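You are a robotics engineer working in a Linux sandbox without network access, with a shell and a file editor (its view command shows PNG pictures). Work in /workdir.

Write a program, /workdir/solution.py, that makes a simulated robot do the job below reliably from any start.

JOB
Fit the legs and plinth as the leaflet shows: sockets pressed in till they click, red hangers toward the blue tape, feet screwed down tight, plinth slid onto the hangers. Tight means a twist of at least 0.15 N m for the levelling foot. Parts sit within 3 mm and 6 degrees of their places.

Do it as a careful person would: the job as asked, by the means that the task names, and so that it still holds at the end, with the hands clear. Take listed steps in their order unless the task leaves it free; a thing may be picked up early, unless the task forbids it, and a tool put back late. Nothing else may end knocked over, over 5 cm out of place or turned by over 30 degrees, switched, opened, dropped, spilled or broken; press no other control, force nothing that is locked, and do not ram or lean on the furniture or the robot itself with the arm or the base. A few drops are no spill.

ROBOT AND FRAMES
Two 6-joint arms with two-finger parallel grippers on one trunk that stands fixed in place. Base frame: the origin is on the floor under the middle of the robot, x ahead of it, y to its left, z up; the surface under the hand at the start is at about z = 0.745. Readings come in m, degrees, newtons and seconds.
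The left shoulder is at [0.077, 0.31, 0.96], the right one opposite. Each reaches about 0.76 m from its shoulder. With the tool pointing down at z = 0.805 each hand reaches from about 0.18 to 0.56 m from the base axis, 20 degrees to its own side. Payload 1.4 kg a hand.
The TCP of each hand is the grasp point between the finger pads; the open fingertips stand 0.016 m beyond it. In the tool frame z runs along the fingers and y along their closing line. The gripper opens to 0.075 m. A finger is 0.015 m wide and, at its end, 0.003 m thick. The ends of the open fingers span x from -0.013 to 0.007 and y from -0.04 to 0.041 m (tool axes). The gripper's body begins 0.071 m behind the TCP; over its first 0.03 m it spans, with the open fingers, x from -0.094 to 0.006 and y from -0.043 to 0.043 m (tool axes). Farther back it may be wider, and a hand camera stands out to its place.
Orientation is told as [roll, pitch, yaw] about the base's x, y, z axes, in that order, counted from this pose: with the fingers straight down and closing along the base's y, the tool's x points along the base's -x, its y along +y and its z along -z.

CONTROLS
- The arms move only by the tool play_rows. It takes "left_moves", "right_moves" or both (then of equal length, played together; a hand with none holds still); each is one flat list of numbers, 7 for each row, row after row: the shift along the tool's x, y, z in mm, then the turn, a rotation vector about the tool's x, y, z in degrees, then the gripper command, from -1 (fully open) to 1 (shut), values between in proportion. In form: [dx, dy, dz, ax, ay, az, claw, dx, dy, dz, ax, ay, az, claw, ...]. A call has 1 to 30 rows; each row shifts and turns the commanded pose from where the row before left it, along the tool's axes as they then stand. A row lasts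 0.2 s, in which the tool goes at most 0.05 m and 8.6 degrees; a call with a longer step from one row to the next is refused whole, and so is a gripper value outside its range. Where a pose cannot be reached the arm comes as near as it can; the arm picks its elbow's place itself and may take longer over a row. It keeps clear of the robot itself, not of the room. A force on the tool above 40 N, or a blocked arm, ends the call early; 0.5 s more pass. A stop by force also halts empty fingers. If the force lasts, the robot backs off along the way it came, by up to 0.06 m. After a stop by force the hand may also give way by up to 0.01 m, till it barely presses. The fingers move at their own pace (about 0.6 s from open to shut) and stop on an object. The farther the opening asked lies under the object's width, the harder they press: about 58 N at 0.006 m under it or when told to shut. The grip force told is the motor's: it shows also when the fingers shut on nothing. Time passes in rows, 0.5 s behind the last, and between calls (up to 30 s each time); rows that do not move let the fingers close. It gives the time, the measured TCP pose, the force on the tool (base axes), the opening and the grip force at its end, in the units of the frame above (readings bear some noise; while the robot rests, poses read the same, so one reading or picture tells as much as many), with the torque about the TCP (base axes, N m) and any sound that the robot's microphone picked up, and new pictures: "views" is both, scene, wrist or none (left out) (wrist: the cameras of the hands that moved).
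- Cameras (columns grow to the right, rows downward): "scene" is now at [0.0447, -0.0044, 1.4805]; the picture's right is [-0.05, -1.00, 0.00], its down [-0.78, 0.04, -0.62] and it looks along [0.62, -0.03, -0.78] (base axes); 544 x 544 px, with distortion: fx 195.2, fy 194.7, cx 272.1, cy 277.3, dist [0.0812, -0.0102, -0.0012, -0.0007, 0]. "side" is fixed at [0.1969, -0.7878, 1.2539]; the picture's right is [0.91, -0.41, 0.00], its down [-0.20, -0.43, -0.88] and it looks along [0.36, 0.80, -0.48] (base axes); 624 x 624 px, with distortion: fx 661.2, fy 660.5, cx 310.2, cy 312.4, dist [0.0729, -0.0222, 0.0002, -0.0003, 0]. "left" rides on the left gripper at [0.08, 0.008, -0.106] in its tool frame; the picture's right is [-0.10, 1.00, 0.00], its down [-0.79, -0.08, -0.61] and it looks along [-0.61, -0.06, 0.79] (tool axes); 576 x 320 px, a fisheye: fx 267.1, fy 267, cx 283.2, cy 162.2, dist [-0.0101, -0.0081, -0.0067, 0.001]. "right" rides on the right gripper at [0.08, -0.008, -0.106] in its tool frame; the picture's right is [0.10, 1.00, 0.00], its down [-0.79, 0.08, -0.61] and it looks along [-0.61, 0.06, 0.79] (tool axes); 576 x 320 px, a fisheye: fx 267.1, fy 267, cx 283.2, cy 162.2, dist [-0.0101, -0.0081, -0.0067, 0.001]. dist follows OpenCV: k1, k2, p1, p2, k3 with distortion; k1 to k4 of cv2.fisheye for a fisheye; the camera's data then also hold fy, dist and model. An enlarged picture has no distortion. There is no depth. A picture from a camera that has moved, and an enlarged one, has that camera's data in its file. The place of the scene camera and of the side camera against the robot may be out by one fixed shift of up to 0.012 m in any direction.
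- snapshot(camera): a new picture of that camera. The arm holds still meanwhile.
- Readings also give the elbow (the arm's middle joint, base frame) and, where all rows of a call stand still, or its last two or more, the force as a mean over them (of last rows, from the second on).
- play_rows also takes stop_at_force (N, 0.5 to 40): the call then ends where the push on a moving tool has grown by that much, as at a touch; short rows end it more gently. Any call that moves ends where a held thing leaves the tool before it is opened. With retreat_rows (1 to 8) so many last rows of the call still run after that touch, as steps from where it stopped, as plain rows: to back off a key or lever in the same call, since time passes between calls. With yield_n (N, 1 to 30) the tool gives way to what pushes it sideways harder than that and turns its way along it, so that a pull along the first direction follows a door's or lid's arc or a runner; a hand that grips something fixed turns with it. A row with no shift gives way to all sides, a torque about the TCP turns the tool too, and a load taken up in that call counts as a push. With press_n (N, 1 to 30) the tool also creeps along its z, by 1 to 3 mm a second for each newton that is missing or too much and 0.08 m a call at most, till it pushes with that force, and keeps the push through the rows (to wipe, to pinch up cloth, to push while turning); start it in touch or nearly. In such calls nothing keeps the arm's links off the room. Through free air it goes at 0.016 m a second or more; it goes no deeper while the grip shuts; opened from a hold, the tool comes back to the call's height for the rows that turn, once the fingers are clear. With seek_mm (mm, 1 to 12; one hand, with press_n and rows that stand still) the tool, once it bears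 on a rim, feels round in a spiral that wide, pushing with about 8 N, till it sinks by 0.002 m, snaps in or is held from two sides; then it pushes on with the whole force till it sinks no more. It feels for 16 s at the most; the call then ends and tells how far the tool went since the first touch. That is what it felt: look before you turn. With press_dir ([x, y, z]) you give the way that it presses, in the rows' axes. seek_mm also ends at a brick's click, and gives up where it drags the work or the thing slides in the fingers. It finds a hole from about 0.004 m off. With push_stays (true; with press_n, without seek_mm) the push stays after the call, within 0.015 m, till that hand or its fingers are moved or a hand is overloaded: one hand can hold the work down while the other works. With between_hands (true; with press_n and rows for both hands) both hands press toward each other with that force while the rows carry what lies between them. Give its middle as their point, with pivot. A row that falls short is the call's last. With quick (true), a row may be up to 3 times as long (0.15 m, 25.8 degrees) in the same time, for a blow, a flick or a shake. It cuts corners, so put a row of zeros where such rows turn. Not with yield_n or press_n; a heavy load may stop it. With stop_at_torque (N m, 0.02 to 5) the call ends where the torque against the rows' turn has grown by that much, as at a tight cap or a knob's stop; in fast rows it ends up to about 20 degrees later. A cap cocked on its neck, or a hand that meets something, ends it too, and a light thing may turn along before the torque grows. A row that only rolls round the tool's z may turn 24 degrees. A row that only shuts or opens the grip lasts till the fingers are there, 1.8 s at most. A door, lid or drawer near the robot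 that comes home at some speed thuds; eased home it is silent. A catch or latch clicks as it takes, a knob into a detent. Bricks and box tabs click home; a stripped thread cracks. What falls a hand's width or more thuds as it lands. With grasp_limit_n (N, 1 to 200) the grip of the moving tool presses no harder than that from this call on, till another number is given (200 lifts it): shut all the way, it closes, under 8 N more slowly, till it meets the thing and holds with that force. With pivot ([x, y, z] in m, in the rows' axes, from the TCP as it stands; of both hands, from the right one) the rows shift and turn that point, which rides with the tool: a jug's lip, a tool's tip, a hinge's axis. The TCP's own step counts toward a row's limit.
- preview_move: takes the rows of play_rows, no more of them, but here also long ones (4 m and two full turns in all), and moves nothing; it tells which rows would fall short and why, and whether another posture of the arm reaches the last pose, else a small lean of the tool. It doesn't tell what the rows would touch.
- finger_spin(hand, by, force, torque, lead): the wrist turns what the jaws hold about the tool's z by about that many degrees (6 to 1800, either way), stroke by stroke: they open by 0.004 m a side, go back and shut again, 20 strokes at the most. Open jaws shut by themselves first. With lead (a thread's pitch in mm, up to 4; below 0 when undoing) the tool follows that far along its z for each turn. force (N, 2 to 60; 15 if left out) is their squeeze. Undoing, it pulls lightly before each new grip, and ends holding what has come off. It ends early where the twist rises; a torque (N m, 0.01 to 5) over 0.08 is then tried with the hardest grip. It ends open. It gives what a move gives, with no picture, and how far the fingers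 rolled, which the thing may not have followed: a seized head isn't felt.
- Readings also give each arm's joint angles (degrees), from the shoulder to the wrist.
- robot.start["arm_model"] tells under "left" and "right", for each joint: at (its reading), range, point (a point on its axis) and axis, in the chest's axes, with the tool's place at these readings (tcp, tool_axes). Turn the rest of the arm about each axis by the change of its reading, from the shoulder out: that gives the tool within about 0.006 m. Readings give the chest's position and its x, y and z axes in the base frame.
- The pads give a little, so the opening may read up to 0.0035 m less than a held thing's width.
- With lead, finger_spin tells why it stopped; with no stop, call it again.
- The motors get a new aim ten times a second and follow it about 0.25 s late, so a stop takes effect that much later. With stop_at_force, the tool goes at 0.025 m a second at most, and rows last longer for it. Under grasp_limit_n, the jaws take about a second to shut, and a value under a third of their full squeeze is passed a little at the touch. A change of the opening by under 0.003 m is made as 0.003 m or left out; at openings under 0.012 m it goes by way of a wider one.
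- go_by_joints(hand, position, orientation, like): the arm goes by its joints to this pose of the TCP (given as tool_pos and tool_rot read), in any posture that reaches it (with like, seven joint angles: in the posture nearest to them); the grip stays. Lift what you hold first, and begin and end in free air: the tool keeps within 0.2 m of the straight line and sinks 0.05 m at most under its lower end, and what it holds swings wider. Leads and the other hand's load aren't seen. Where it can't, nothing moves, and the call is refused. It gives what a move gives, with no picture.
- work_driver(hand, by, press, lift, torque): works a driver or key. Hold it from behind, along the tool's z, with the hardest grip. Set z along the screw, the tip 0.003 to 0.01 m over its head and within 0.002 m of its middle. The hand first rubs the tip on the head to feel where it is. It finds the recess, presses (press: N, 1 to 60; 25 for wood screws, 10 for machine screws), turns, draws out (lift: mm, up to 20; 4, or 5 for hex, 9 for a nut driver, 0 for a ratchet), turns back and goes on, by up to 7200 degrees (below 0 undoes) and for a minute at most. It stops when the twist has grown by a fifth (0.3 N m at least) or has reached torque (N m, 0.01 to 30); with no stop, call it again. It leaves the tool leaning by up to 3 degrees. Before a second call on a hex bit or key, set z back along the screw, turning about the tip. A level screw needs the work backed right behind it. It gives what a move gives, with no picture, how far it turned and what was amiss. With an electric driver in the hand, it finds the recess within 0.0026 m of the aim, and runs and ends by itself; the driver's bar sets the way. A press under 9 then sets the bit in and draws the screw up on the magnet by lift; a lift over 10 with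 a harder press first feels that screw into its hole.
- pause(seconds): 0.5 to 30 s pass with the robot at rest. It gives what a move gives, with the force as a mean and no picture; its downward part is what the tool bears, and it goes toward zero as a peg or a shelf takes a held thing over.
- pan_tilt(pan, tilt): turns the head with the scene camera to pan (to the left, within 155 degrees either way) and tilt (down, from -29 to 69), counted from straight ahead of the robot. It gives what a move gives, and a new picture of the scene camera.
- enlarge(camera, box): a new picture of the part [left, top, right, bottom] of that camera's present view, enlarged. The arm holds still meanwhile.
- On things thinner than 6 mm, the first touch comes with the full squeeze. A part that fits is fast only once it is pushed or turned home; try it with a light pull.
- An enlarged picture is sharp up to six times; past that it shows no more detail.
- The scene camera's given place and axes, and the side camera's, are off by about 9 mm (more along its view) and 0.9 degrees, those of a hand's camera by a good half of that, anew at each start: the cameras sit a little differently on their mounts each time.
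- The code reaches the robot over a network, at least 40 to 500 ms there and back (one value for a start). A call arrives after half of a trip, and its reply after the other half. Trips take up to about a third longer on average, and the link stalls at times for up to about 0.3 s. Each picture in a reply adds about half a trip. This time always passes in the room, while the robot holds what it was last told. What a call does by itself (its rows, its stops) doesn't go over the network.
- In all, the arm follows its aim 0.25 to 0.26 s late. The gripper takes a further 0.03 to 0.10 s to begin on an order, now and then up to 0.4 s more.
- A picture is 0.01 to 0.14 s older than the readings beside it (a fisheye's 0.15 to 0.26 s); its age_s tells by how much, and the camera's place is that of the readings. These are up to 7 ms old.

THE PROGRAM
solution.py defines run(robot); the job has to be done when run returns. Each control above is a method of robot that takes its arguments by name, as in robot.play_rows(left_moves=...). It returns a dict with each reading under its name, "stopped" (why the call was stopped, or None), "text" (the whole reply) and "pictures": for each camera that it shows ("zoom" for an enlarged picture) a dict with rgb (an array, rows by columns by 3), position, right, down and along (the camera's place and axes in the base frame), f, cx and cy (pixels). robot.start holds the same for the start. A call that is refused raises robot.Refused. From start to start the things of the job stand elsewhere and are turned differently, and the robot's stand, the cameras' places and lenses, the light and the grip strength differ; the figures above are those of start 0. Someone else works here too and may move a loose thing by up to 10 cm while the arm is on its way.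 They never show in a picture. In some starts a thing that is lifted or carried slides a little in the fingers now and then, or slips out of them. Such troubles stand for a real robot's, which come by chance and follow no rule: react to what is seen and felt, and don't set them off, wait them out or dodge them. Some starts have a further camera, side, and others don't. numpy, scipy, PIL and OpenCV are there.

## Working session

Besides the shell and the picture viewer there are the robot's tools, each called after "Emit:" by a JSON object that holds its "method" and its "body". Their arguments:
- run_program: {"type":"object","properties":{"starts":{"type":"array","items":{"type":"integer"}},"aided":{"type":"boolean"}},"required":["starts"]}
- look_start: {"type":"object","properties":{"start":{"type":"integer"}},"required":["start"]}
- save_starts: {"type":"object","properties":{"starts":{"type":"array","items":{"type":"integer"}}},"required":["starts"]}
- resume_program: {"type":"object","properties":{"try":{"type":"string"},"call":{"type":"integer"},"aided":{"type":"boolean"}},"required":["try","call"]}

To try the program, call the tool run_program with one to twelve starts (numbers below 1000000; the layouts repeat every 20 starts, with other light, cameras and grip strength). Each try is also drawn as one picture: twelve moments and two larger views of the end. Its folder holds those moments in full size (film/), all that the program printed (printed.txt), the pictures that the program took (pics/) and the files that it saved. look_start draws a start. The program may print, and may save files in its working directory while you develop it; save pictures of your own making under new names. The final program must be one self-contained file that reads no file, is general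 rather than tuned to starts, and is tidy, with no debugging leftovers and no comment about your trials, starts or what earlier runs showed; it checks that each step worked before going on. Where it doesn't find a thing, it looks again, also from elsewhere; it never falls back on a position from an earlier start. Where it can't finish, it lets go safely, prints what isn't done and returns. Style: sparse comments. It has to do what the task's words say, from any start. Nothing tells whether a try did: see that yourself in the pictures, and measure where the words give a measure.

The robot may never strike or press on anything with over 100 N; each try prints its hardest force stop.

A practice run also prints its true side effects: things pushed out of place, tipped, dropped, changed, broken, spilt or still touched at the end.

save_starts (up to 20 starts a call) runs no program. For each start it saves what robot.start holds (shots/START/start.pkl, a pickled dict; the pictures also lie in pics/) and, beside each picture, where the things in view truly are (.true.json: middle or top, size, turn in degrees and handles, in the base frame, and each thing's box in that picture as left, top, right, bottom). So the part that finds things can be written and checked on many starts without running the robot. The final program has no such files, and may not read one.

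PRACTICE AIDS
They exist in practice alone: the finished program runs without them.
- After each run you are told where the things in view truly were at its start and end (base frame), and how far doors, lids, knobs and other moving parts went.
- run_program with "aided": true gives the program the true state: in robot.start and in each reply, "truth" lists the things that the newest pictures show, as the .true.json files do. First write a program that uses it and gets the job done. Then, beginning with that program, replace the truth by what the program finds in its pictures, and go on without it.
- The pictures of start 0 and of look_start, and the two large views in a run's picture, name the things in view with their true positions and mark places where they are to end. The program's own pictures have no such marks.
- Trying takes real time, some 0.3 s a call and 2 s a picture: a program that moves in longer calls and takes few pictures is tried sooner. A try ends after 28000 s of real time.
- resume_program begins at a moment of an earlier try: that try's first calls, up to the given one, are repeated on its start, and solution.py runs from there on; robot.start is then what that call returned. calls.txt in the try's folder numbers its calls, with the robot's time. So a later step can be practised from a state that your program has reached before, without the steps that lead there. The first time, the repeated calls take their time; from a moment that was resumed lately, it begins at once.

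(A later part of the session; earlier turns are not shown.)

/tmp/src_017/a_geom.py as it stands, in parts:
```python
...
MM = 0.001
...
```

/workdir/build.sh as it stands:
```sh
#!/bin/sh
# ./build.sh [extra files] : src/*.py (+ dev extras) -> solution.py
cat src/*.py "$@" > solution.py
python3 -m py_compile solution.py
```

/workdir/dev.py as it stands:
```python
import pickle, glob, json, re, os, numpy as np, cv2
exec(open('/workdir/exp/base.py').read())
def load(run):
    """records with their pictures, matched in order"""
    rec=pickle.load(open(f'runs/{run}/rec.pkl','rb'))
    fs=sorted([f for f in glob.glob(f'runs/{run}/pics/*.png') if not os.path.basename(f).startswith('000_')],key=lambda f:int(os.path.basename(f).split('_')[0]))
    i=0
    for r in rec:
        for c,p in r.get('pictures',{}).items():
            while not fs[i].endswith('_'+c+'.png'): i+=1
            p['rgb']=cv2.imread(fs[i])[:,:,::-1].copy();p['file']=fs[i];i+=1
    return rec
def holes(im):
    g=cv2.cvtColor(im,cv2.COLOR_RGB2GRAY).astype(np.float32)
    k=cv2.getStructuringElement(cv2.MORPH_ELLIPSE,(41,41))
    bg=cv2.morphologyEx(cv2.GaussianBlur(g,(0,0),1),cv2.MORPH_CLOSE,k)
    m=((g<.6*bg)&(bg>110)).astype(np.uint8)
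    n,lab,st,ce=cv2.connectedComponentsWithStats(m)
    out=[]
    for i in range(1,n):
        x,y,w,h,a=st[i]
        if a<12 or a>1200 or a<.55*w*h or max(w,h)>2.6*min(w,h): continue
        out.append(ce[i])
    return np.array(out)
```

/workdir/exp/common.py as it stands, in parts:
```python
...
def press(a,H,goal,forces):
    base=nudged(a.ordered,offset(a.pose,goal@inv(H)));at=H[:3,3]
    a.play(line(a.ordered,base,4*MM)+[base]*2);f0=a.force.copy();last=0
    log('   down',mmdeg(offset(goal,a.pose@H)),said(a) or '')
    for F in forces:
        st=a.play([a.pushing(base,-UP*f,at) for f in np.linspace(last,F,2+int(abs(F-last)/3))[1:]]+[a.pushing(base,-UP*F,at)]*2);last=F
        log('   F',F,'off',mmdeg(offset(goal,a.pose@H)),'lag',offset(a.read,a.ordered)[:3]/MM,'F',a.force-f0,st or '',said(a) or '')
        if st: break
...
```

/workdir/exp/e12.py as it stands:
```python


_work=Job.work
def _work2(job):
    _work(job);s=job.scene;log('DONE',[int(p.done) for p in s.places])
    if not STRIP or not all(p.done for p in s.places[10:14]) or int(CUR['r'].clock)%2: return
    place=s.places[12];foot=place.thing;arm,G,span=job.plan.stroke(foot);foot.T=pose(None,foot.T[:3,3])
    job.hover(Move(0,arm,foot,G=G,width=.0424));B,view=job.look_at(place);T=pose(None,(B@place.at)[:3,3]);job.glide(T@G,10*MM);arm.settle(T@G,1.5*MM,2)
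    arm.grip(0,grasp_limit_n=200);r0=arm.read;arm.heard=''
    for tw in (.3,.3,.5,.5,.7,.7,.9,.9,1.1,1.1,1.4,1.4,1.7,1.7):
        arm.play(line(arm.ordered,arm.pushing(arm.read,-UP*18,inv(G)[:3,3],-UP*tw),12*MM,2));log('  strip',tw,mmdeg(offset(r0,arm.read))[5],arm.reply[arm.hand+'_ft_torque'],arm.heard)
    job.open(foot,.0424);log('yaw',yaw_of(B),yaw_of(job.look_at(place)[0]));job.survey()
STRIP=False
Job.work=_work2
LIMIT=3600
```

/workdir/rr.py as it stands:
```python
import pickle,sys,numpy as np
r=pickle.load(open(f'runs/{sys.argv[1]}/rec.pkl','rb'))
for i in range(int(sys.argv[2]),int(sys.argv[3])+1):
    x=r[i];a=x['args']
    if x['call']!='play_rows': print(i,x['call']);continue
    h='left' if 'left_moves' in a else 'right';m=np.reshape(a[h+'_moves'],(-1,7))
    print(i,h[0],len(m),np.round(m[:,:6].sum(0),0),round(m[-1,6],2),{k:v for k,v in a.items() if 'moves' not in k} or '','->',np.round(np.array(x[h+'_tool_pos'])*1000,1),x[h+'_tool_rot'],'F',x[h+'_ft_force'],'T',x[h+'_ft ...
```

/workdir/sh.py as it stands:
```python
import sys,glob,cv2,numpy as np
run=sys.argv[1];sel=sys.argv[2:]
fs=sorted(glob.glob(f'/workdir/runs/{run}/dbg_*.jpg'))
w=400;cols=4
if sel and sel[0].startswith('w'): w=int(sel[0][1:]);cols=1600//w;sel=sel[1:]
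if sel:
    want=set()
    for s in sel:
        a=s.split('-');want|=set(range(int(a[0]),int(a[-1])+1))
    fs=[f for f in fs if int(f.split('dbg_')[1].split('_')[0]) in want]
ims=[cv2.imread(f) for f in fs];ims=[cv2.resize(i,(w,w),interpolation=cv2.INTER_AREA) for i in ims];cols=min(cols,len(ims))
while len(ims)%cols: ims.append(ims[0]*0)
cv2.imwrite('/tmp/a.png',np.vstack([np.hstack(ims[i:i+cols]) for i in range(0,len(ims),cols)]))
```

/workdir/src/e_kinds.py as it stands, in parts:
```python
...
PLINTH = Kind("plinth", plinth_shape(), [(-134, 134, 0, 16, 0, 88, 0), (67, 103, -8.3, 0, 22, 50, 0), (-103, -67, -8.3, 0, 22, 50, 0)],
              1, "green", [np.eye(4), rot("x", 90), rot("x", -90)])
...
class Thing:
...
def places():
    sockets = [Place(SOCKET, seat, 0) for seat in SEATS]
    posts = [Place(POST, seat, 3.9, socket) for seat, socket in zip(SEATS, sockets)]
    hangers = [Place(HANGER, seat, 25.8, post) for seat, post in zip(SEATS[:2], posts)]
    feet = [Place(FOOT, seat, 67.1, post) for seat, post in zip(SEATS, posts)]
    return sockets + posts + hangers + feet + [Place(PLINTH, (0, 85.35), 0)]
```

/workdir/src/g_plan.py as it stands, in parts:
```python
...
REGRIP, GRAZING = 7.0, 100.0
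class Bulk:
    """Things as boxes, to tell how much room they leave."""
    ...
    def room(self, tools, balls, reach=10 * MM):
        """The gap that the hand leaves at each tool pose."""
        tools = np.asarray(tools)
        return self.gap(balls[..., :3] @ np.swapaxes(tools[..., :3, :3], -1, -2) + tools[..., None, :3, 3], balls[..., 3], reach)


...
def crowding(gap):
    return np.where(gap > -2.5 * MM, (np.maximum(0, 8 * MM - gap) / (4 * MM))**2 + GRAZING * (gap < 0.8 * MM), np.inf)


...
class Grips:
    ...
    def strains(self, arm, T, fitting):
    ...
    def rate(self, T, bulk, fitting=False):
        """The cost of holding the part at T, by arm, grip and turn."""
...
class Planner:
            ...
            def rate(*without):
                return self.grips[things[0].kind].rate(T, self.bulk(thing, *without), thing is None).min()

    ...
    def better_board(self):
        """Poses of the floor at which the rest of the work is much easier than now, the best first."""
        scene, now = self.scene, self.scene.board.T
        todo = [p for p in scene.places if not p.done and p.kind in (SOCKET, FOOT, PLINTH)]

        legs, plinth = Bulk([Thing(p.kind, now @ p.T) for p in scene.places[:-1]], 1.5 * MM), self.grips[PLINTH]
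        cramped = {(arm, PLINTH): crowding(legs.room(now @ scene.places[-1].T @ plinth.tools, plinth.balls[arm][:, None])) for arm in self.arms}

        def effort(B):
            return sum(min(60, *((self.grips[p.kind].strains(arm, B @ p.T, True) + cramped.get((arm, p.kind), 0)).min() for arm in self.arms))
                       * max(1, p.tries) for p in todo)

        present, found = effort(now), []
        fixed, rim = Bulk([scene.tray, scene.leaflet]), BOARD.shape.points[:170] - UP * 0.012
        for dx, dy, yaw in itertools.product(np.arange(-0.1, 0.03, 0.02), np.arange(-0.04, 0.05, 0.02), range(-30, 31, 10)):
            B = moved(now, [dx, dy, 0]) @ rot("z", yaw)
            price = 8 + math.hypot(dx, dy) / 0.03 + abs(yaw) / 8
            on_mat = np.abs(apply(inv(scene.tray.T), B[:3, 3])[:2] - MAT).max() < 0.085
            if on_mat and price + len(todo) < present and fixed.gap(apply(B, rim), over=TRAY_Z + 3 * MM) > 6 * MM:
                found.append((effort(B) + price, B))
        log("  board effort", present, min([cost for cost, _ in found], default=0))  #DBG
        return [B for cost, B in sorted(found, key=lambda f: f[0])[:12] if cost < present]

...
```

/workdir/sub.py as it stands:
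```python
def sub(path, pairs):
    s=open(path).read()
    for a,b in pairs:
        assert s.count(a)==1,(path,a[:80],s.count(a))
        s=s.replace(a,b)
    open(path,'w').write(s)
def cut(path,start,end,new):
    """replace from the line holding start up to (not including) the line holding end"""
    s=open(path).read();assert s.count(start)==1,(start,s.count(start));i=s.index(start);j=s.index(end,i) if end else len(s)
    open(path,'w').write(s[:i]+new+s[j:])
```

```bash
cd /workdir && python3 - <<'E'
from sub import *
cut('src/g_plan.py','        legs, plinth = Bulk(','        present, found = effort(now), []','''        legs, plinth = Bulk([Thing(p.kind, now @ p.T) for p in scene.places[:-1]], 1.5 * MM), self.grips[PLINTH]
        extra = {PLINTH: np.array([crowding(legs.room(now @ scene.places[-1].T @ plinth.tools, plinth.balls[arm][:, None])) for arm in self.arms])}
        for thing in (thing for thing in scene.loose if thing.kind is PLINTH):
            extra[PLINTH] += np.minimum(plinth.rate(thing.T, Bulk([scene.tray])), 1.5 * REGRIP)

        def effort(B):
            return sum(min(60, (np.array([self.grips[p.kind].strains(arm, B @ p.T, True) for arm in self.arms]) + extra.get(p.kind, 0)).min())
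                       * max(1, p.tries) for p in todo)

''')
sub('src/g_plan.py',[('range(-30, 31, 10)):','range(-20, 21, 10)):')])
E
(python3 mock.py 0 1 2 3 4 5 6 7 8 9 > /tmp/m1 2>&1 & python3 mock.py 10 11 12 13 14 15 16 17 18 > /tmp/m2 2>&1; wait); cat /tmp/m1 /tmp/m2 | sed -e 's/[LR]so[0-9]* //g; s/[LR]po[0-9] //g; s/[LR]fo[0-9] //g; s/[LR]ha[0-9] //g; s/  */ /g'
```

```text
0 22s sim 1318 calls 810 pics 239 done 15: DRAG right [-80. 20. 0. 0. 0. -20.] Lso~13 Rha~14 Rfo19 Rfo10 Rpl9
1 35s sim 1489 calls 915 pics 257 done 15: Lso~10 Rha~1 DRAG right [-80. 20. 0. 0. 0. -20.] Lso~8 Lpo~8 Lpo~41 Lpo~18 Rha~23 Lha15 Rfo18 Rpl12
2 24s sim 1386 calls 841 pics 243 done 15: Rha~1 DRAG right [-80. -20. 0. 0. 0. -10.] Lso~8 Rha~14 Rha13 Rpl4
3 24s sim 1319 calls 800 pics 237 done 15: Rpo~0 Rfo~0 DRAG right [-80. -40. 0. 0. 0. 20.] Rha~20 Rpl2
4 27s sim 1342 calls 832 pics 237 done 15: Rha~20 Lha12 Rfo~18 Rpl~15 Lpl8
5 30s sim 1427 calls 860 pics 247 done 15: Lpo~0 Lfo~2 DRAG left [-80. 40. 0. 0. 0. 0.] Lpo~26 Lpo14 Lha10 Rha~13 Rfo~21 Rpl~18 Lpl11
6 23s sim 1330 calls 800 pics 237 done 15: Lpo~0 Lso~3 DRAG left [-80. 0. 0. 0. 0. -20.] Rfo~14 Rfo10 Rpl5
7 28s sim 1367 calls 833 pics 233 done 15: Lso~8 Lpo~34 Rha~12 Lha10 Rfo~28 Lfo12 Rpl~13 Lpl6
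8 29s sim 1426 calls 857 pics 245 done 15: Lpo~0 Rfo~0 Rfo~0 DRAG right [-80. -40. 0. 0. 0. 0.] Lso~9 Lpo~8 Rfo~19 Rpl3
9 28s sim 1306 calls 796 pics 229 done 15: Lpo~23 Rha~18 Rfo12 Rpl~13 Lpl6
10 27s sim 1398 calls 835 pics 241 done 15: Rfo~0 Rha~1 Rfo~2 DRAG right [-80. -40. 0. 0. 0. 0.] Lpo~7 Rha~10 Rpl4
11 31s sim 1381 calls 834 pics 241 done 15: Lfo~0 DRAG right [-80. -40. 0. 0. 0. 0.] Lpo11 Lpo~22 HIT leaflet -2 ['fetch', 'take'] Rpo13 Lpo~151 Lpo~16 Rha~10 Rpl4
12 28s sim 1452 calls 865 pics 245 done 15: Lpo~0 Rpo~0 DRAG right [-80. 40. 0. 0. 0. -10.] Rha~10 Rha~11 Rfo~15 Rpl~22 Rpl12
13 22s sim 1338 calls 809 pics 239 done 15: Lpo~0 DRAG left [-80. -40. 0. 0. 0. -20.] Lso~14 Rha~11 Rpl9
14 30s sim 1469 calls 895 pics 253 done 15: Lso~10 Rfo~0 Rha~1 Rfo~2 DRAG right [-80. -40. 0. 0. 0. 0.] Lso~10 Rpo11 Lpo12 Lpo~13 Lpo~17 Rha~12 Rpl~16 Rpl3
15 19s sim 1282 calls 785 pics 227 done 15: Lso~12 Rha~8 Rpl0
16 31s sim 1416 calls 845 pics 243 done 15: Lfo~0 Lfo~0 DRAG right [-80. -40. 0. 0. 0. 0.] Lpo~18 Lpo~28 Lpo~16 Rfo~21 Rpl1
17 21s sim 1313 calls 790 pics 235 done 15: DRAG right [-80. 0. 0. 0. 0. -20.] Lso~12 Lpo~17 Lfo13 Rpl6
18 26s sim 1387 calls 840 pics 243 done 15: Rpo~0 Rfo~0 Rha~3 DRAG right [-80. -40. 0. 0. 0. 0.] Lso~8 Rha~9 Rpl4
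```

```bash
cd /workdir && ./build.sh exp/dev.py exp/e12.py && rm -rf /tmp/src_020 && cp -r src /tmp/src_020
```

```text
(no output)
```

Emit:
{"method": "run_program", "body": {"starts": [120,121,123,105,106,127,128,111,112,114,116,119]}}

```text
start 120: the program ran to its end; ended at 2167 s after 1126 calls; force stops 0; side effects: none; picture: runs/020_start120/film.png
truly, at the start (base frame, m): upturned unit floor middle [0.517, -0.01, 0.765], turned -94.0 degrees; square leg post middle [0.562, 0.248, 0.793], turned -9.0 degrees; square leg post middle [0.431, 0.195, 0.793], turned 44.0 degrees; square leg post middle [0.526, 0.348, 0.793], turned 71.0 degrees; square leg post middle [0.356, 0.234, 0.793], turned -1.0 degrees; plinth hanger middle [0.383, -0.244, 0.762], turned -170.0 degrees; plinth hanger middle [0.453, -0.301, 0.762], turned -27.0 degrees; short plinth middle [0.497, -0.404, 0.798], turned 179.0 degrees; knock in leg socket middle [0.352, 0.385, 0.768], turned 53.0 degrees; knock in leg socket middle [0.645, 0.336, 0.772], turned -64.0 degrees; knock in leg socket middle [0.428, 0.286, 0.772], turned -30.0 degrees; knock in leg socket middle [0.642, 0.256, 0.772], turned -154.0 degrees; levelling foot middle [0.599, -0.224, 0.769], turned -91.0 degrees; levelling foot middle [0.357, -0.317, 0.768], turned 0.0 degrees; levelling foot middle [0.519, -0.223, 0.769], turned -91.0 degrees; levelling foot middle [0.518, -0.303, 0.769], turned -91.0 degrees
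truly, at the end (base frame, m): upturned unit floor middle [0.431, 0.006, 0.765], turned -115.0 degrees; square leg post middle [0.399, 0.115, 0.817], turned -115.0 degrees; square leg post middle [0.513, 0.061, 0.817], turned 65.0 degrees; square leg post middle [0.327, -0.039, 0.817], turned -26.0 degrees; square leg post middle [0.441, -0.093, 0.817], turned 65.0 degrees; plinth hanger middle [0.449, -0.096, 0.808], turned -115.0 degrees; plinth hanger middle [0.521, 0.058, 0.808], turned -114.0 degrees; short plinth middle [0.514, -0.032, 0.818], turned -115.0 degrees; knock in leg socket middle [0.399, 0.115, 0.782], turned -115.0 degrees; knock in leg socket middle [0.442, -0.093, 0.782], turned -115.0 degrees; knock in leg socket middle [0.327, -0.039, 0.782], turned -25.0 degrees; knock in leg socket middle [0.514, 0.061, 0.782], turned 155.0 degrees; levelling foot middle [0.399, 0.115, 0.855], turned -21.0 degrees; levelling foot middle [0.513, 0.061, 0.855], turned 83.0 degrees; levelling foot middle [0.441, -0.093, 0.855], turned -29.0 degrees; levelling foot middle [0.327, -0.039, 0.855], turned 154.0 degrees

start 121: the program ran to its end; ended at 1132 s after 562 calls; force stops 0; side effects: none; picture: runs/020_start121/film.png
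truly, at the start (base frame, m): upturned unit floor middle [0.565, -0.04, 0.765], turned -90.0 degrees; square leg post middle [0.604, 0.152, 0.793], turned 105.0 degrees; square leg post middle [0.409, 0.194, 0.793], turned -72.0 degrees; square leg post middle [0.397, 0.306, 0.793], turned 64.0 degrees; square leg post middle [0.766, 0.306, 0.758], turned 11.0 degrees; plinth hanger middle [0.4, -0.037, 0.762], turned -148.0 degrees; plinth hanger middle [0.502, -0.317, 0.762], turned -176.0 degrees; short plinth middle [0.55, -0.421, 0.798], turned -180.0 degrees; knock in leg socket middle [0.648, 0.328, 0.772], turned 7.0 degrees; knock in leg socket middle [0.519, 0.39, 0.768], turned 86.0 degrees; knock in leg socket middle [0.468, 0.27, 0.772], turned 117.0 degrees; knock in leg socket middle [0.513, 0.17, 0.773], turned 117.0 degrees; levelling foot middle [0.415, -0.233, 0.768], turned -171.0 degrees; levelling foot middle [0.686, -0.348, 0.768], turned -9.0 degrees; levelling foot middle [0.568, -0.277, 0.769], turned 39.0 degrees; levelling foot middle [0.577, -0.366, 0.768], turned -14.0 degrees
truly, at the end (base frame, m): upturned unit floor middle [0.487, -0.002, 0.765], turned -110.0 degrees; square leg post middle [0.446, 0.103, 0.817], turned 70.0 degrees; square leg post middle [0.505, -0.101, 0.818], turned 160.0 degrees; square leg post middle [0.565, 0.059, 0.817], turned 70.0 degrees; square leg post middle [0.766, 0.306, 0.758], turned 11.0 degrees; plinth hanger middle [0.424, -0.516, 0.753], turned 150.0 degrees; plinth hanger middle [0.501, -0.317, 0.762], turned -176.0 degrees; short plinth middle [0.55, -0.421, 0.798], turned -180.0 degrees; knock in leg socket middle [0.565, 0.059, 0.782], turned -20.0 degrees; knock in leg socket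 middle [0.446, 0.103, 0.782], turned -20.0 degrees; knock in leg socket middle [0.387, -0.056, 0.783], turned 70.0 degrees; knock in leg socket middle [0.506, -0.1, 0.783], turned 70.0 degrees; levelling foot middle [0.415, -0.233, 0.768], turned -171.0 degrees; levelling foot middle [0.686, -0.348, 0.768], turned -9.0 degrees; levelling foot middle [0.568, -0.277, 0.769], turned 39.0 degrees; levelling foot middle [0.577, -0.366, 0.768], turned -14.0 degrees
Giving up: no post can be brought to its place
Not done: 1 x post, 2 x hanger, 4 x foot, 1 x plinth

start 123: the program ran to its end; ended at 2493 s after 1215 calls; force stops 0; side effects: none; picture: runs/020_start123/film.png
truly, at the start (base frame, m): upturned unit floor middle [0.408, 0.012, 0.765], turned -90.0 degrees; square leg post middle [0.45, 0.293, 0.793], turned 175.0 degrees; square leg post middle [0.272, 0.409, 0.793], turned -164.0 degrees; square leg post middle [0.264, 0.225, 0.793], turned -134.0 degrees; square leg post middle [0.243, 0.017, 0.793], turned 135.0 degrees; plinth hanger middle [0.236, -0.301, 0.761], turned -116.0 degrees; plinth hanger middle [0.345, -0.258, 0.762], turned 157.0 degrees; short plinth middle [0.431, -0.337, 0.798], turned 6.0 degrees; knock in leg socket middle [0.552, 0.386, 0.768], turned 136.0 degrees; knock in leg socket middle [0.366, 0.349, 0.772], turned 25.0 degrees; knock in leg socket middle [0.454, 0.392, 0.772], turned -93.0 degrees; knock in leg socket middle [0.281, 0.333, 0.772], turned 164.0 degrees; levelling foot middle [0.543, -0.162, 0.768], turned -170.0 degrees; levelling foot middle [0.496, -0.267, 0.769], turned -90.0 degrees; levelling foot middle [0.348, -0.168, 0.768], turned 14.0 degrees; levelling foot middle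 [0.416, -0.268, 0.769], turned -90.0 degrees
truly, at the end (base frame, m): upturned unit floor middle [0.347, -0.022, 0.765], turned -70.0 degrees; square leg post middle [0.247, 0.032, 0.817], turned -71.0 degrees; square leg post middle [0.306, -0.127, 0.817], turned 19.0 degrees; square leg post middle [0.366, 0.076, 0.817], turned 110.0 degrees; square leg post middle [0.425, -0.084, 0.817], turned 20.0 degrees; plinth hanger middle [0.373, 0.078, 0.808], turned -70.0 degrees; plinth hanger middle [0.432, -0.082, 0.808], turned -70.0 degrees; short plinth middle [0.43, 0.007, 0.818], turned -70.0 degrees; knock in leg socket middle [0.425, -0.083, 0.782], turned 20.0 degrees; knock in leg socket middle [0.306, -0.127, 0.782], turned 20.0 degrees; knock in leg socket middle [0.247, 0.032, 0.782], turned -160.0 degrees; knock in leg socket middle [0.366, 0.076, 0.782], turned -160.0 degrees; levelling foot middle [0.366, 0.076, 0.855], turned -153.0 degrees; levelling foot middle [0.247, 0.032, 0.855], turned -157.0 degrees; levelling foot middle [0.425, -0.084, 0.855], turned -55.0 degrees; levelling foot middle [0.306, -0.127, 0.855], turned 109.0 degrees

start 105: the simulator could not run this start; take another

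start 106: the program ran to its end; ended at 2226 s after 1115 calls; force stops 0; side effects: none; picture: runs/020_start106/film.png
truly, at the start (base frame, m): upturned unit floor middle [0.456, 0.079, 0.765], turned -91.0 degrees; square leg post middle [0.519, 0.409, 0.793], turned -2.0 degrees; square leg post middle [0.307, 0.121, 0.793], turned -178.0 degrees; square leg post middle [0.389, 0.351, 0.793], turned -37.0 degrees; square leg post middle [0.341, 0.316, 0.793], turned 16.0 degrees; plinth hanger middle [0.407, -0.14, 0.762], turned -150.0 degrees; plinth hanger middle [0.377, -0.21, 0.762], turned -94.0 degrees; short plinth middle [0.435, -0.302, 0.798], turned 179.0 degrees; knock in leg socket middle [0.459, 0.467, 0.772], turned 39.0 degrees; knock in leg socket middle [0.283, 0.218, 0.768], turned 81.0 degrees; knock in leg socket middle [0.295, 0.449, 0.772], turned -61.0 degrees; knock in leg socket middle [0.552, 0.464, 0.772], turned -100.0 degrees; levelling foot middle [0.571, -0.136, 0.769], turned 34.0 degrees; levelling foot middle [0.537, -0.203, 0.769], turned -91.0 degrees; levelling foot middle [0.484, -0.138, 0.769], turned -80.0 degrees; levelling foot middle [0.475, -0.249, 0.768], turned -105.0 degrees
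truly, at the end (base frame, m): upturned unit floor middle [0.372, 0.076, 0.765], turned -113.0 degrees; square leg post middle [0.387, -0.023, 0.817], turned 155.0 degrees; square leg post middle [0.27, 0.027, 0.817], turned 65.0 degrees; square leg post middle [0.337, 0.184, 0.817], turned 155.0 degrees; square leg post middle [0.453, 0.134, 0.817], turned -24.0 degrees; plinth hanger middle [0.46, 0.13, 0.808], turned -117.0 degrees; plinth hanger middle [0.394, -0.026, 0.808], turned -117.0 degrees; short plinth middle [0.454, 0.038, 0.818], turned -113.0 degrees; knock in leg socket middle [0.27, 0.027, 0.782], turned -23.0 degrees; knock in leg socket middle [0.387, -0.022, 0.782], turned 67.0 degrees; knock in leg socket middle [0.337, 0.184, 0.782], turned 157.0 degrees; knock in leg socket middle [0.454, 0.134, 0.782], turned 67.0 degrees; levelling foot middle [0.337, 0.184, 0.855], turned 100.0 degrees; levelling foot middle [0.271, 0.027, 0.855], turned -117.0 degrees; levelling foot middle [0.387, -0.023, 0.855], turned 107.0 degrees; levelling foot middle [0.453, 0.134, 0.855], turned 38.0 degrees

start 127: the program ran to its end; ended at 2310 s after 1268 calls; force stops 0; side effects: none; picture: runs/020_start127/film.png
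truly, at the start (base frame, m): upturned unit floor middle [0.414, 0.109, 0.765], turned -91.0 degrees; square leg post middle [0.254, 0.204, 0.793], turned -71.0 degrees; square leg post middle [0.262, 0.293, 0.793], turned -14.0 degrees; square leg post middle [0.494, 0.293, 0.793], turned 62.0 degrees; square leg post middle [0.306, 0.592, 0.758], turned -6.0 degrees; plinth hanger middle [0.243, 0.0, 0.762], turned 137.0 degrees; plinth hanger middle [0.342, -0.161, 0.762], turned 79.0 degrees; short plinth middle [0.523, -0.302, 0.798], turned 25.0 degrees; knock in leg socket middle [0.498, 0.452, 0.772], turned 107.0 degrees; knock in leg socket middle [0.53, 0.367, 0.772], turned -144.0 degrees; knock in leg socket middle [0.244, 0.403, 0.768], turned -71.0 degrees; knock in leg socket middle [0.365, 0.541, 0.768], turned 168.0 degrees; levelling foot middle [0.215, -0.142, 0.767], turned -87.0 degrees; levelling foot middle [0.427, -0.143, 0.769], turned 68.0 degrees; levelling foot middle [0.566, -0.132, 0.759], turned 86.0 degrees; levelling foot middle [0.33, -0.305, 0.769], turned 96.0 degrees
truly, at the end (base frame, m): upturned unit floor middle [0.412, 0.111, 0.765], turned -90.0 degrees; square leg post middle [0.465, 0.027, 0.817], turned 0.0 degrees; square leg post middle [0.338, 0.026, 0.817], turned -91.0 degrees; square leg post middle [0.464, 0.196, 0.817], turned 88.0 degrees; square leg post middle [0.337, 0.196, 0.817], turned 180.0 degrees; plinth hanger middle [0.472, 0.196, 0.808], turned -92.0 degrees; plinth hanger middle [0.472, 0.026, 0.808], turned -90.0 degrees; short plinth middle [0.246, -0.165, 0.762], turned -57.0 degrees; knock in leg socket middle [0.338, 0.026, 0.782], turned -90.0 degrees; knock in leg socket middle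 [0.465, 0.026, 0.782], turned -180.0 degrees; knock in leg socket middle [0.464, 0.196, 0.782], turned -90.0 degrees; knock in leg socket middle [0.337, 0.196, 0.782], turned 90.0 degrees; levelling foot middle [0.338, 0.026, 0.855], turned 59.0 degrees; levelling foot middle [0.465, 0.027, 0.855], turned 54.0 degrees; levelling foot middle [0.337, 0.196, 0.855], turned 158.0 degrees; levelling foot middle [0.464, 0.196, 0.855], turned -141.0 degrees
Giving up: no plinth can be brought to its place
Not done: 1 x plinth

start 128: the program ran to its end; ended at 2370 s after 1292 calls; force stops 0; side effects: none; picture: runs/020_start128/film.png
truly, at the start (base frame, m): upturned unit floor middle [0.458, -0.034, 0.765], turned -89.0 degrees; square leg post middle [0.399, 0.173, 0.793], turned -80.0 degrees; square leg post middle [0.295, 0.03, 0.793], turned -25.0 degrees; square leg post middle [0.565, 0.246, 0.793], turned -55.0 degrees; square leg post middle [0.521, 0.248, 0.793], turned -86.0 degrees; plinth hanger middle [0.297, -0.35, 0.762], turned -58.0 degrees; plinth hanger middle [0.385, -0.296, 0.762], turned 8.0 degrees; short plinth middle [0.449, -0.415, 0.798], turned -179.0 degrees; knock in leg socket middle [0.427, 0.39, 0.768], turned -33.0 degrees; knock in leg socket middle [0.417, 0.282, 0.773], turned -25.0 degrees; knock in leg socket middle [0.279, 0.311, 0.768], turned 84.0 degrees; knock in leg socket middle [0.538, 0.383, 0.768], turned -100.0 degrees; levelling foot middle [0.499, -0.226, 0.769], turned 12.0 degrees; levelling foot middle [0.585, -0.317, 0.768], turned -152.0 degrees; levelling foot middle [0.293, -0.238, 0.768], turned 57.0 degrees; levelling foot middle [0.459, -0.29, 0.769], turned -9.0 degrees
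truly, at the end (base frame, m): upturned unit floor middle [0.378, -0.076, 0.765], turned -94.0 degrees; square leg post middle [0.423, -0.165, 0.817], turned 176.0 degrees; square leg post middle [0.435, 0.005, 0.817], turned -4.0 degrees; square leg post middle [0.297, -0.156, 0.817], turned -96.0 degrees; square leg post middle [0.309, 0.014, 0.817], turned 174.0 degrees; plinth hanger middle [0.442, 0.004, 0.808], turned -94.0 degrees; plinth hanger middle [0.431, -0.166, 0.808], turned -95.0 degrees; short plinth middle [0.466, -0.082, 0.818], turned -94.0 degrees; knock in leg socket middle [0.297, -0.156, 0.782], turned 176.0 degrees; knock in leg socket middle [0.309, 0.014, 0.782], turned -94.0 degrees; knock in leg socket middle [0.424, -0.165, 0.782], turned -94.0 degrees; knock in leg socket middle [0.436, 0.005, 0.782], turned -94.0 degrees; levelling foot middle [0.435, 0.005, 0.855], turned 35.0 degrees; levelling foot middle [0.297, -0.155, 0.855], turned -169.0 degrees; levelling foot middle [0.423, -0.165, 0.855], turned 24.0 degrees; levelling foot middle [0.309, 0.014, 0.855], turned 118.0 degrees

start 111: the program ran to its end; ended at 2207 s after 1142 calls; force stops 0; side effects: none; picture: runs/020_start111/film.png
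truly, at the start (base frame, m): upturned unit floor middle [0.465, 0.01, 0.765], turned -90.0 degrees; square leg post middle [0.312, 0.278, 0.793], turned -5.0 degrees; square leg post middle [0.673, 0.238, 0.76], turned -112.0 degrees; square leg post middle [0.637, 0.188, 0.783], turned 90.0 degrees; square leg post middle [0.349, 0.34, 0.793], turned 103.0 degrees; plinth hanger middle [0.3, -0.233, 0.762], turned 129.0 degrees; plinth hanger middle [0.402, -0.308, 0.762], turned -153.0 degrees; short plinth middle [0.45, -0.371, 0.798], turned 180.0 degrees; knock in leg socket middle [0.573, 0.394, 0.772], turned 37.0 degrees; knock in leg socket middle [0.427, 0.297, 0.773], turned -112.0 degrees; knock in leg socket middle [0.358, 0.197, 0.772], turned -47.0 degrees; knock in leg socket middle [0.472, 0.396, 0.772], turned -109.0 degrees; levelling foot middle [0.283, -0.054, 0.759], turned 10.0 degrees; levelling foot middle [0.584, -0.288, 0.769], turned 111.0 degrees; levelling foot middle [0.432, -0.207, 0.768], turned 82.0 degrees; levelling foot middle [0.47, -0.27, 0.769], turned -90.0 degrees
truly, at the end (base frame, m): upturned unit floor middle [0.392, -0.032, 0.765], turned -92.0 degrees; square leg post middle [0.44, -0.119, 0.817], turned 178.0 degrees; square leg post middle [0.32, 0.055, 0.817], turned -93.0 degrees; square leg post middle [0.313, -0.114, 0.817], turned 86.0 degrees; square leg post middle [0.446, 0.051, 0.817], turned 88.0 degrees; plinth hanger middle [0.453, 0.05, 0.808], turned -93.0 degrees; plinth hanger middle [0.448, -0.12, 0.808], turned -92.0 degrees; short plinth middle [0.48, -0.037, 0.818], turned -92.0 degrees; knock in leg socket middle [0.447, 0.051, 0.782], turned -92.0 degrees; knock in leg socket middle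 [0.32, 0.056, 0.782], turned 88.0 degrees; knock in leg socket middle [0.441, -0.119, 0.782], turned -92.0 degrees; knock in leg socket middle [0.314, -0.114, 0.782], turned 88.0 degrees; levelling foot middle [0.446, 0.051, 0.855], turned 178.0 degrees; levelling foot middle [0.313, -0.114, 0.855], turned 105.0 degrees; levelling foot middle [0.44, -0.119, 0.855], turned 168.0 degrees; levelling foot middle [0.32, 0.055, 0.855], turned -95.0 degrees

start 112: the program ran to its end; ended at 2037 s after 1113 calls; force stops 0; side effects: none; picture: runs/020_start112/film.png
truly, at the start (base frame, m): upturned unit floor middle [0.475, 0.011, 0.765], turned -91.0 degrees; square leg post middle [0.286, 0.25, 0.784], turned -92.0 degrees; square leg post middle [0.339, 0.321, 0.793], turned -165.0 degrees; square leg post middle [0.306, -0.033, 0.793], turned -43.0 degrees; square leg post middle [0.333, 0.207, 0.793], turned 89.0 degrees; plinth hanger middle [0.297, -0.25, 0.761], turned 65.0 degrees; plinth hanger middle [0.34, -0.354, 0.762], turned -152.0 degrees; short plinth middle [0.58, -0.412, 0.798], turned 19.0 degrees; knock in leg socket middle [0.322, 0.435, 0.768], turned -145.0 degrees; knock in leg socket middle [0.558, 0.225, 0.773], turned -91.0 degrees; knock in leg socket middle [0.436, 0.342, 0.773], turned -154.0 degrees; knock in leg socket middle [0.468, 0.226, 0.773], turned -91.0 degrees; levelling foot middle [0.558, -0.19, 0.769], turned -91.0 degrees; levelling foot middle [0.599, -0.281, 0.768], turned -136.0 degrees; levelling foot middle [0.478, -0.189, 0.769], turned -91.0 degrees; levelling foot middle [0.44, -0.269, 0.769], turned 81.0 degrees
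truly, at the end (base frame, m): upturned unit floor middle [0.387, 0.053, 0.765], turned -102.0 degrees; square leg post middle [0.455, 0.125, 0.817], turned 78.0 degrees; square leg post middle [0.295, -0.015, 0.817], turned 77.0 degrees; square leg post middle [0.419, -0.041, 0.817], turned -102.0 degrees; square leg post middle [0.332, 0.152, 0.817], turned -14.0 degrees; plinth hanger middle [0.462, 0.124, 0.808], turned -102.0 degrees; plinth hanger middle [0.426, -0.042, 0.808], turned -102.0 degrees; short plinth middle [0.473, 0.034, 0.818], turned -102.0 degrees; knock in leg socket middle [0.295, -0.015, 0.782], turned -12.0 degrees; knock in leg socket middle [0.419, -0.041, 0.782], turned -102.0 degrees; knock in leg socket middle [0.456, 0.125, 0.782], turned 78.0 degrees; knock in leg socket middle [0.331, 0.152, 0.782], turned 168.0 degrees; levelling foot middle [0.295, -0.015, 0.855], turned 159.0 degrees; levelling foot middle [0.331, 0.152, 0.855], turned -45.0 degrees; levelling foot middle [0.419, -0.041, 0.855], turned -107.0 degrees; levelling foot middle [0.455, 0.125, 0.855], turned 94.0 degrees

start 114: the simulator could not run this start; take another

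start 116: the program ran to its end; ended at 2058 s after 1111 calls; force stops 0; side effects: none; picture: runs/020_start116/film.png
truly, at the start (base frame, m): upturned unit floor middle [0.414, 0.035, 0.765], turned -90.0 degrees; square leg post middle [0.248, 0.296, 0.793], turned 121.0 degrees; square leg post middle [0.289, 0.522, 0.758], turned -5.0 degrees; square leg post middle [0.614, 0.361, 0.758], turned -93.0 degrees; square leg post middle [0.252, 0.421, 0.793], turned 141.0 degrees; plinth hanger middle [0.253, -0.179, 0.762], turned 106.0 degrees; plinth hanger middle [0.298, -0.278, 0.762], turned 19.0 degrees; short plinth middle [0.398, -0.346, 0.798], turned 180.0 degrees; knock in leg socket middle [0.419, 0.349, 0.773], turned -66.0 degrees; knock in leg socket middle [0.314, 0.304, 0.772], turned 157.0 degrees; knock in leg socket middle [0.395, 0.451, 0.772], turned 148.0 degrees; knock in leg socket middle [0.297, 0.23, 0.772], turned 172.0 degrees; levelling foot middle [0.247, -0.112, 0.768], turned -84.0 degrees; levelling foot middle [0.565, -0.217, 0.764], turned -29.0 degrees; levelling foot middle [0.254, 0.111, 0.768], turned -103.0 degrees; levelling foot middle [0.382, -0.251, 0.769], turned -131.0 degrees
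truly, at the end (base frame, m): upturned unit floor middle [0.34, 0.017, 0.765], turned -100.0 degrees; square leg post middle [0.377, -0.076, 0.817], turned 170.0 degrees; square leg post middle [0.281, 0.113, 0.817], turned -100.0 degrees; square leg post middle [0.251, -0.054, 0.817], turned -12.0 degrees; square leg post middle [0.406, 0.092, 0.817], turned -10.0 degrees; plinth hanger middle [0.413, 0.09, 0.808], turned -99.0 degrees; plinth hanger middle [0.384, -0.077, 0.808], turned -99.0 degrees; short plinth middle [0.429, 0.002, 0.818], turned -100.0 degrees; knock in leg socket middle [0.377, -0.076, 0.782], turned -100.0 degrees; knock in leg socket middle [0.252, -0.054, 0.782], turned 80.0 degrees; knock in leg socket middle [0.281, 0.113, 0.782], turned -10.0 degrees; knock in leg socket middle [0.406, 0.092, 0.782], turned -100.0 degrees; levelling foot middle [0.281, 0.113, 0.855], turned 62.0 degrees; levelling foot middle [0.251, -0.054, 0.855], turned -28.0 degrees; levelling foot middle [0.406, 0.092, 0.855], turned 7.0 degrees; levelling foot middle [0.377, -0.076, 0.855], turned -143.0 degrees

start 119: the program ran to its end; ended at 2246 s after 1134 calls; force stops 0; side effects: none; picture: runs/020_start119/film.png
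truly, at the start (base frame, m): upturned unit floor middle [0.407, 0.015, 0.765], turned -90.0 degrees; square leg post middle [0.464, 0.425, 0.793], turned 164.0 degrees; square leg post middle [0.525, 0.413, 0.793], turned 169.0 degrees; square leg post middle [0.379, 0.402, 0.793], turned -96.0 degrees; square leg post middle [0.437, 0.382, 0.793], turned -171.0 degrees; plinth hanger middle [0.318, -0.164, 0.762], turned -131.0 degrees; plinth hanger middle [0.327, -0.251, 0.762], turned 94.0 degrees; short plinth middle [0.395, -0.366, 0.798], turned -180.0 degrees; knock in leg socket middle [0.547, 0.278, 0.768], turned 119.0 degrees; knock in leg socket middle [0.47, 0.196, 0.772], turned -19.0 degrees; knock in leg socket middle [0.253, 0.383, 0.772], turned -51.0 degrees; knock in leg socket middle [0.365, 0.195, 0.772], turned 112.0 degrees; levelling foot middle [0.479, -0.144, 0.768], turned 156.0 degrees; levelling foot middle [0.533, -0.264, 0.768], turned -99.0 degrees; levelling foot middle [0.414, -0.185, 0.769], turned -90.0 degrees; levelling foot middle [0.42, -0.296, 0.769], turned 36.0 degrees
truly, at the end (base frame, m): upturned unit floor middle [0.339, -0.021, 0.765], turned -93.0 degrees; square leg post middle [0.268, 0.067, 0.817], turned -4.0 degrees; square leg post middle [0.259, -0.103, 0.818], turned 86.0 degrees; square leg post middle [0.387, -0.109, 0.817], turned 177.0 degrees; square leg post middle [0.394, 0.061, 0.817], turned 177.0 degrees; plinth hanger middle [0.401, 0.06, 0.808], turned -93.0 degrees; plinth hanger middle [0.394, -0.109, 0.808], turned -94.0 degrees; short plinth middle [0.428, -0.027, 0.818], turned -93.0 degrees; knock in leg socket middle [0.387, -0.109, 0.782], turned -3.0 degrees; knock in leg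 socket middle [0.268, 0.067, 0.782], turned -3.0 degrees; knock in leg socket middle [0.26, -0.103, 0.783], turned -3.0 degrees; knock in leg socket middle [0.394, 0.061, 0.782], turned 177.0 degrees; levelling foot middle [0.394, 0.061, 0.855], turned 143.0 degrees; levelling foot middle [0.258, -0.102, 0.856], turned -85.0 degrees; levelling foot middle [0.268, 0.067, 0.855], turned -110.0 degrees; levelling foot middle [0.387, -0.109, 0.855], turned 28.0 degrees
```

```bash
cd /workdir
for r in runs/020_start*; do echo "== $r"; [ -f $r/log.txt ] && grep -h "TROUBLE\|Traceback\|END\|thud\|detour\|rest refused" $r/log.txt | sed 's/  */ /g' | cut -c1-130 | head -14; done
```

```text
== runs/020_start105
== runs/020_start106
[1115 2222] END real 6289.14 cpu 360.75
== runs/020_start111
[381 713] detour 7.47 4
[1142 2203] END real 6091.77 cpu 345.77
== runs/020_start112
[191 310] TROUBLE the socket is not where it was
[1113 2034] END real 5918.06 cpu 252.48
== runs/020_start114
== runs/020_start116
[1111 2054] END real 5834.72 cpu 278.55
== runs/020_start119
[1134 2242] END real 6174.62 cpu 301.71
== runs/020_start120
[1126 2162] END real 6310.25 cpu 255.19
== runs/020_start121
[423 885] TROUBLE no post can be brought to its place
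[440 923] TROUBLE no post can be brought to its place
[457 952] TROUBLE no post can be brought to its place
[474 982] TROUBLE no post can be brought to its place
[491 1010] TROUBLE no post can be brought to its place
[508 1038] TROUBLE no post can be brought to its place
[525 1067] TROUBLE no post can be brought to its place
[542 1097] TROUBLE no post can be brought to its place
[559 1125] TROUBLE no post can be brought to its place
[562 1132] END real 3121.34 cpu 181.99
== runs/020_start123
[489 984] TROUBLE the arm cannot get there
[1215 2486] END real 6646.05 cpu 326.26
== runs/020_start127
[1137 2109] TROUBLE the plinth is not where it was
[1151 2124] TROUBLE no plinth can be brought to its place
[1163 2147] TROUBLE no plinth can be brought to its place
[1180 2173] TROUBLE no plinth can be brought to its place
[1197 2200] TROUBLE no plinth can be brought to its place
[1214 2226] TROUBLE no plinth can be brought to its place
[1231 2252] TROUBLE no plinth can be brought to its place
[1248 2278] TROUBLE no plinth can be brought to its place
[1265 2304] TROUBLE no plinth can be brought to its place
[1268 2310] END real 6271.28 cpu 310.46
== runs/020_start128
[1292 2367] END real 6539.0 cpu 348.07
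```

```bash
cd /workdir && n=$(grep -n "STEP plinth" runs/020_start127/log.txt | head -1 | cut -d: -f1); tail -n +$n runs/020_start127/log.txt | sed -e 's/  */ /g; s/\[ /[/g' | cut -c1-190 | head -50
```

```text
[1112 2054] STEP plinth 14
[1112 2054] board effort 12.83 20.78
[1112 2054] MOVE right plinth 16.06 False [0.52 -0.3 0.76] [0.32 -0.13 0.75] 7.57 7.5
[1117 2068] #250 locate plinth 0.75/320 [-2.1 -0.2 -6.9 0.4 0.9 1.1]
[1122 2077] take [-0.7 0.18 -0.85 0.12 -0.11 0.05] width 15.7 16.0
[1125 2084] #251 in hand 0.94/120 [-0.8 1.9 -1.5 1.2 0.7 0. ]
[1129 2091] put down [0.29 0.7 -1.13 -0.06 -0.22 0.01]
[1132 2095] STEP plinth 14
[1132 2095] board effort 8.6 0
[1132 2095] MOVE left plinth 8.6 True [0.32 -0.13 0.75] [0.49 0.11 0.77] 22.66 22.5
[1137 2109] #252 locate plinth 0.57/104 [-34. -18.9 6.1 -107.6 -60. -127. ]
[1137 2109] TROUBLE the plinth is not where it was
[1151 2124] still foot 0.97 136
[1151 2124] still foot 0.98 134
[1151 2124] still foot 1.0 136
[1151 2124] still foot 0.96 135
[1151 2124] still hanger 0.95 106
[1151 2124] still hanger 0.8 66
[1151 2124] #253 SURVEY board [0.41 0.12] -89.49 0.91 missing [0, 0, 0, 0, 0] []
[1151 2124] STEP plinth 14
[1151 2124] board effort 12.85 20.76
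[1151 2124] TROUBLE no plinth can be brought to its place
[1160 2124] still foot 0.98 136
[1160 2124] still foot 0.98 134
[1160 2124] still foot 1.0 136
[1160 2124] still foot 0.97 135
[1160 2124] still hanger 0.98 108
[1160 2124] still hanger 0.82 66
[1160 2124] #254 SURVEY board [0.41 0.12] -89.5 0.91 missing [0, 0, 0, 0, 0] []
[1163 2147] #255 locate plinth 0.94/82 [-3.4 -3.3 -14.7 -6.5 3.2 -0.4]
[1163 2147] STEP plinth 14
[1163 2147] board effort 12.85 20.76
[1163 2147] TROUBLE no plinth can be brought to its place
[1177 2159] still foot 0.97 136
[1177 2159] still foot 0.98 134
[1177 2159] still foot 0.99 136
[1177 2159] still foot 0.97 135
[1177 2159] still hanger 0.96 108
[1177 2159] still hanger 0.84 66
[1177 2159] #256 SURVEY board [0.41 0.12] -89.49 0.91 missing [0, 0, 0, 0, 0] []
[1180 2173] #257 locate plinth 0.94/80 [-2.6 -5.1 -11.5 -4.4 4.3 -0.3]
[1180 2173] STEP plinth 14
[1180 2173] board effort 12.86 20.76
[1180 2173] TROUBLE no plinth can be brought to its place
[1194 2185] still foot 0.96 136
[1194 2185] still foot 0.99 134
[1194 2185] still foot 0.99 136
[1194 2185] still foot 0.97 135
[1194 2185] still hanger 0.96 109
[1194 2185] still hanger 0.79 66
```

```bash
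cd /workdir && python3 sh.py 020_start127 w500 250 251 252 && python3 rr.py 020_start127 1122 1137 | cut -c1-200; for r in runs/020_start*; do [ -f $r/log.txt ] && echo $r $(grep -c "press.*snap" $r/log.txt) $(grep "press.*snap" $r/log.txt | awk '{print $4}' | tr '\n' ' '); done
```

```text
1122 r 3 [0. 0. 0. 0. 0. 0.] 1.0 {'grasp_limit_n': 200} -> [ 523.1 -297.8  832.8] [-0.7, -5.0, 29.2] F [-1.6, 0.7, -0.9] T [-0.01, -0.05, 0.01] w 0.0157  
1123 r 4 [ -4.   1. -33.   0.  -0.  -0.] 1.0  -> [ 519.9 -297.1  853. ] [-0.2, -4.0, 29.3] F [0.6, 0.1, -4.1] T [-0.02, -0.04, -0.01] w 0.0157  
1124 r 21 [176. 124. -15.   6.   1.  86.] 1.0  -> [ 331.1 -131.4  863.1] [-3.0, -7.2, -55.8] F [-0.1, 0.3, -1.9] T [0.02, 0.05, 0.02] w 0.0157  
1125 enlarge
1126 r 3 [ 3.  0. 21.  0. -1.  0.] 1.0  -> [ 330.7 -131.8  842.3] [-2.8, -8.4, -55.9] F [-2.0, -2.6, -1.6] T [0.02, 0.02, 0.06] w 0.0157  
1127 r 1 [ 2.  3. -4. -1.  0.  1.] 1.0  -> [ 331.5 -130.1  842.4] [-2.5, -8.4, -56.7] F [-3.0, -0.8, -2.7] T [-0.02, -0.03, -0.05] w 0.0157  
1128 r 1 [ 1.  2. -3. -0.  0. -0.] 1.0  -> [ 331.  -127.8  845.2] [-2.1, -8.3, -56.6] F [-0.7, -1.0, -3.3] T [-0.03, 0.03, -0.01] w 0.0157  
1129 r 9 [ 1. -3. 15.  1. -0. -0.] 1.0  -> [ 332.2 -127.3  837.3] [-1.9, -8.3, -56.5] F [0.7, -0.2, 0.0] T [0.15, 0.08, 0.0] w 0.0157  
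1130 r 1 [-2. -1. -1.  0. -0. -0.] 1.0  -> [ 332.2 -128.   837.5] [-2.0, -8.4, -56.4] F [-1.7, -1.4, -1.2] T [0.07, 0.01, -0.06] w 0.0157  
1131 r 3 [0. 0. 0. 0. 0. 0.] 0.21  -> [ 331.7 -128.3  836.7] [-1.8, -8.5, -56.3] F [0.6, -0.3, -0.3] T [-0.01, -0.02, -0.03] w 0.0296  
1132 r 4 [ -6.  -2. -37.  -0.  -0.  -0.] 0.21  -> [ 330.9 -129.2  873. ] [-1.7, -8.5, -56.2] F [0.7, 0.9, -0.9] T [0.03, 0.03, -0.04] w 0.0296  
1133 r 17 [ -70. -188.  -95.   -7.    1.  -49.] 0.21  -> [ 276.2 -332.8  982.4] [-0.4, -6.6, -6.3] F [-0.4, 0.5, -0.3] T [0.01, -0.01, -0.05] w 0.0296  
1134 r 10 [   6. -282.    1.    4.    6.   73.] 0.21  -> [ 102.1 -532.   981.2] [0.1, -0.5, -79.4] F [-0.8, 3.1, -2.5] T [0.0, -0.01, 0.05] w 0.0296  
1135 l 10 [  42. -277.   -3.    5.   -8.   70.] -0.48  -> [270.8 330.6 981.2] [-0.1, -7.7, 9.9] F [-0.9, 1.2, -0.7] T [-0.07, -0.03, -0.04] w 0.0551  
1136 l 18 [-247. -417.  172.   16.  -12.   68.] 0.23  -> [ 336.4 -113.3  868.8] [0.4, -19.6, -60.1] F [-0.9, 2.4, 0.0] T [0.0, 0.03, -0.02] w 0.0291  
1137 enlarge
runs/020_start105 2 22 14
runs/020_start106 4 30 22 22 22
runs/020_start111 4 22 22 22 22
runs/020_start112 4 22 22 22 22
runs/020_start114 2 22 22
runs/020_start116 4 22 22 22 22
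runs/020_start119 4 22 22 22 38
runs/020_start120 4 22 22 22 22
runs/020_start121 4 30 22 22 22
runs/020_start123 4 30 22 14 22
runs/020_start127 4 22 22 22 38
runs/020_start128 4 22 14 22 22
```

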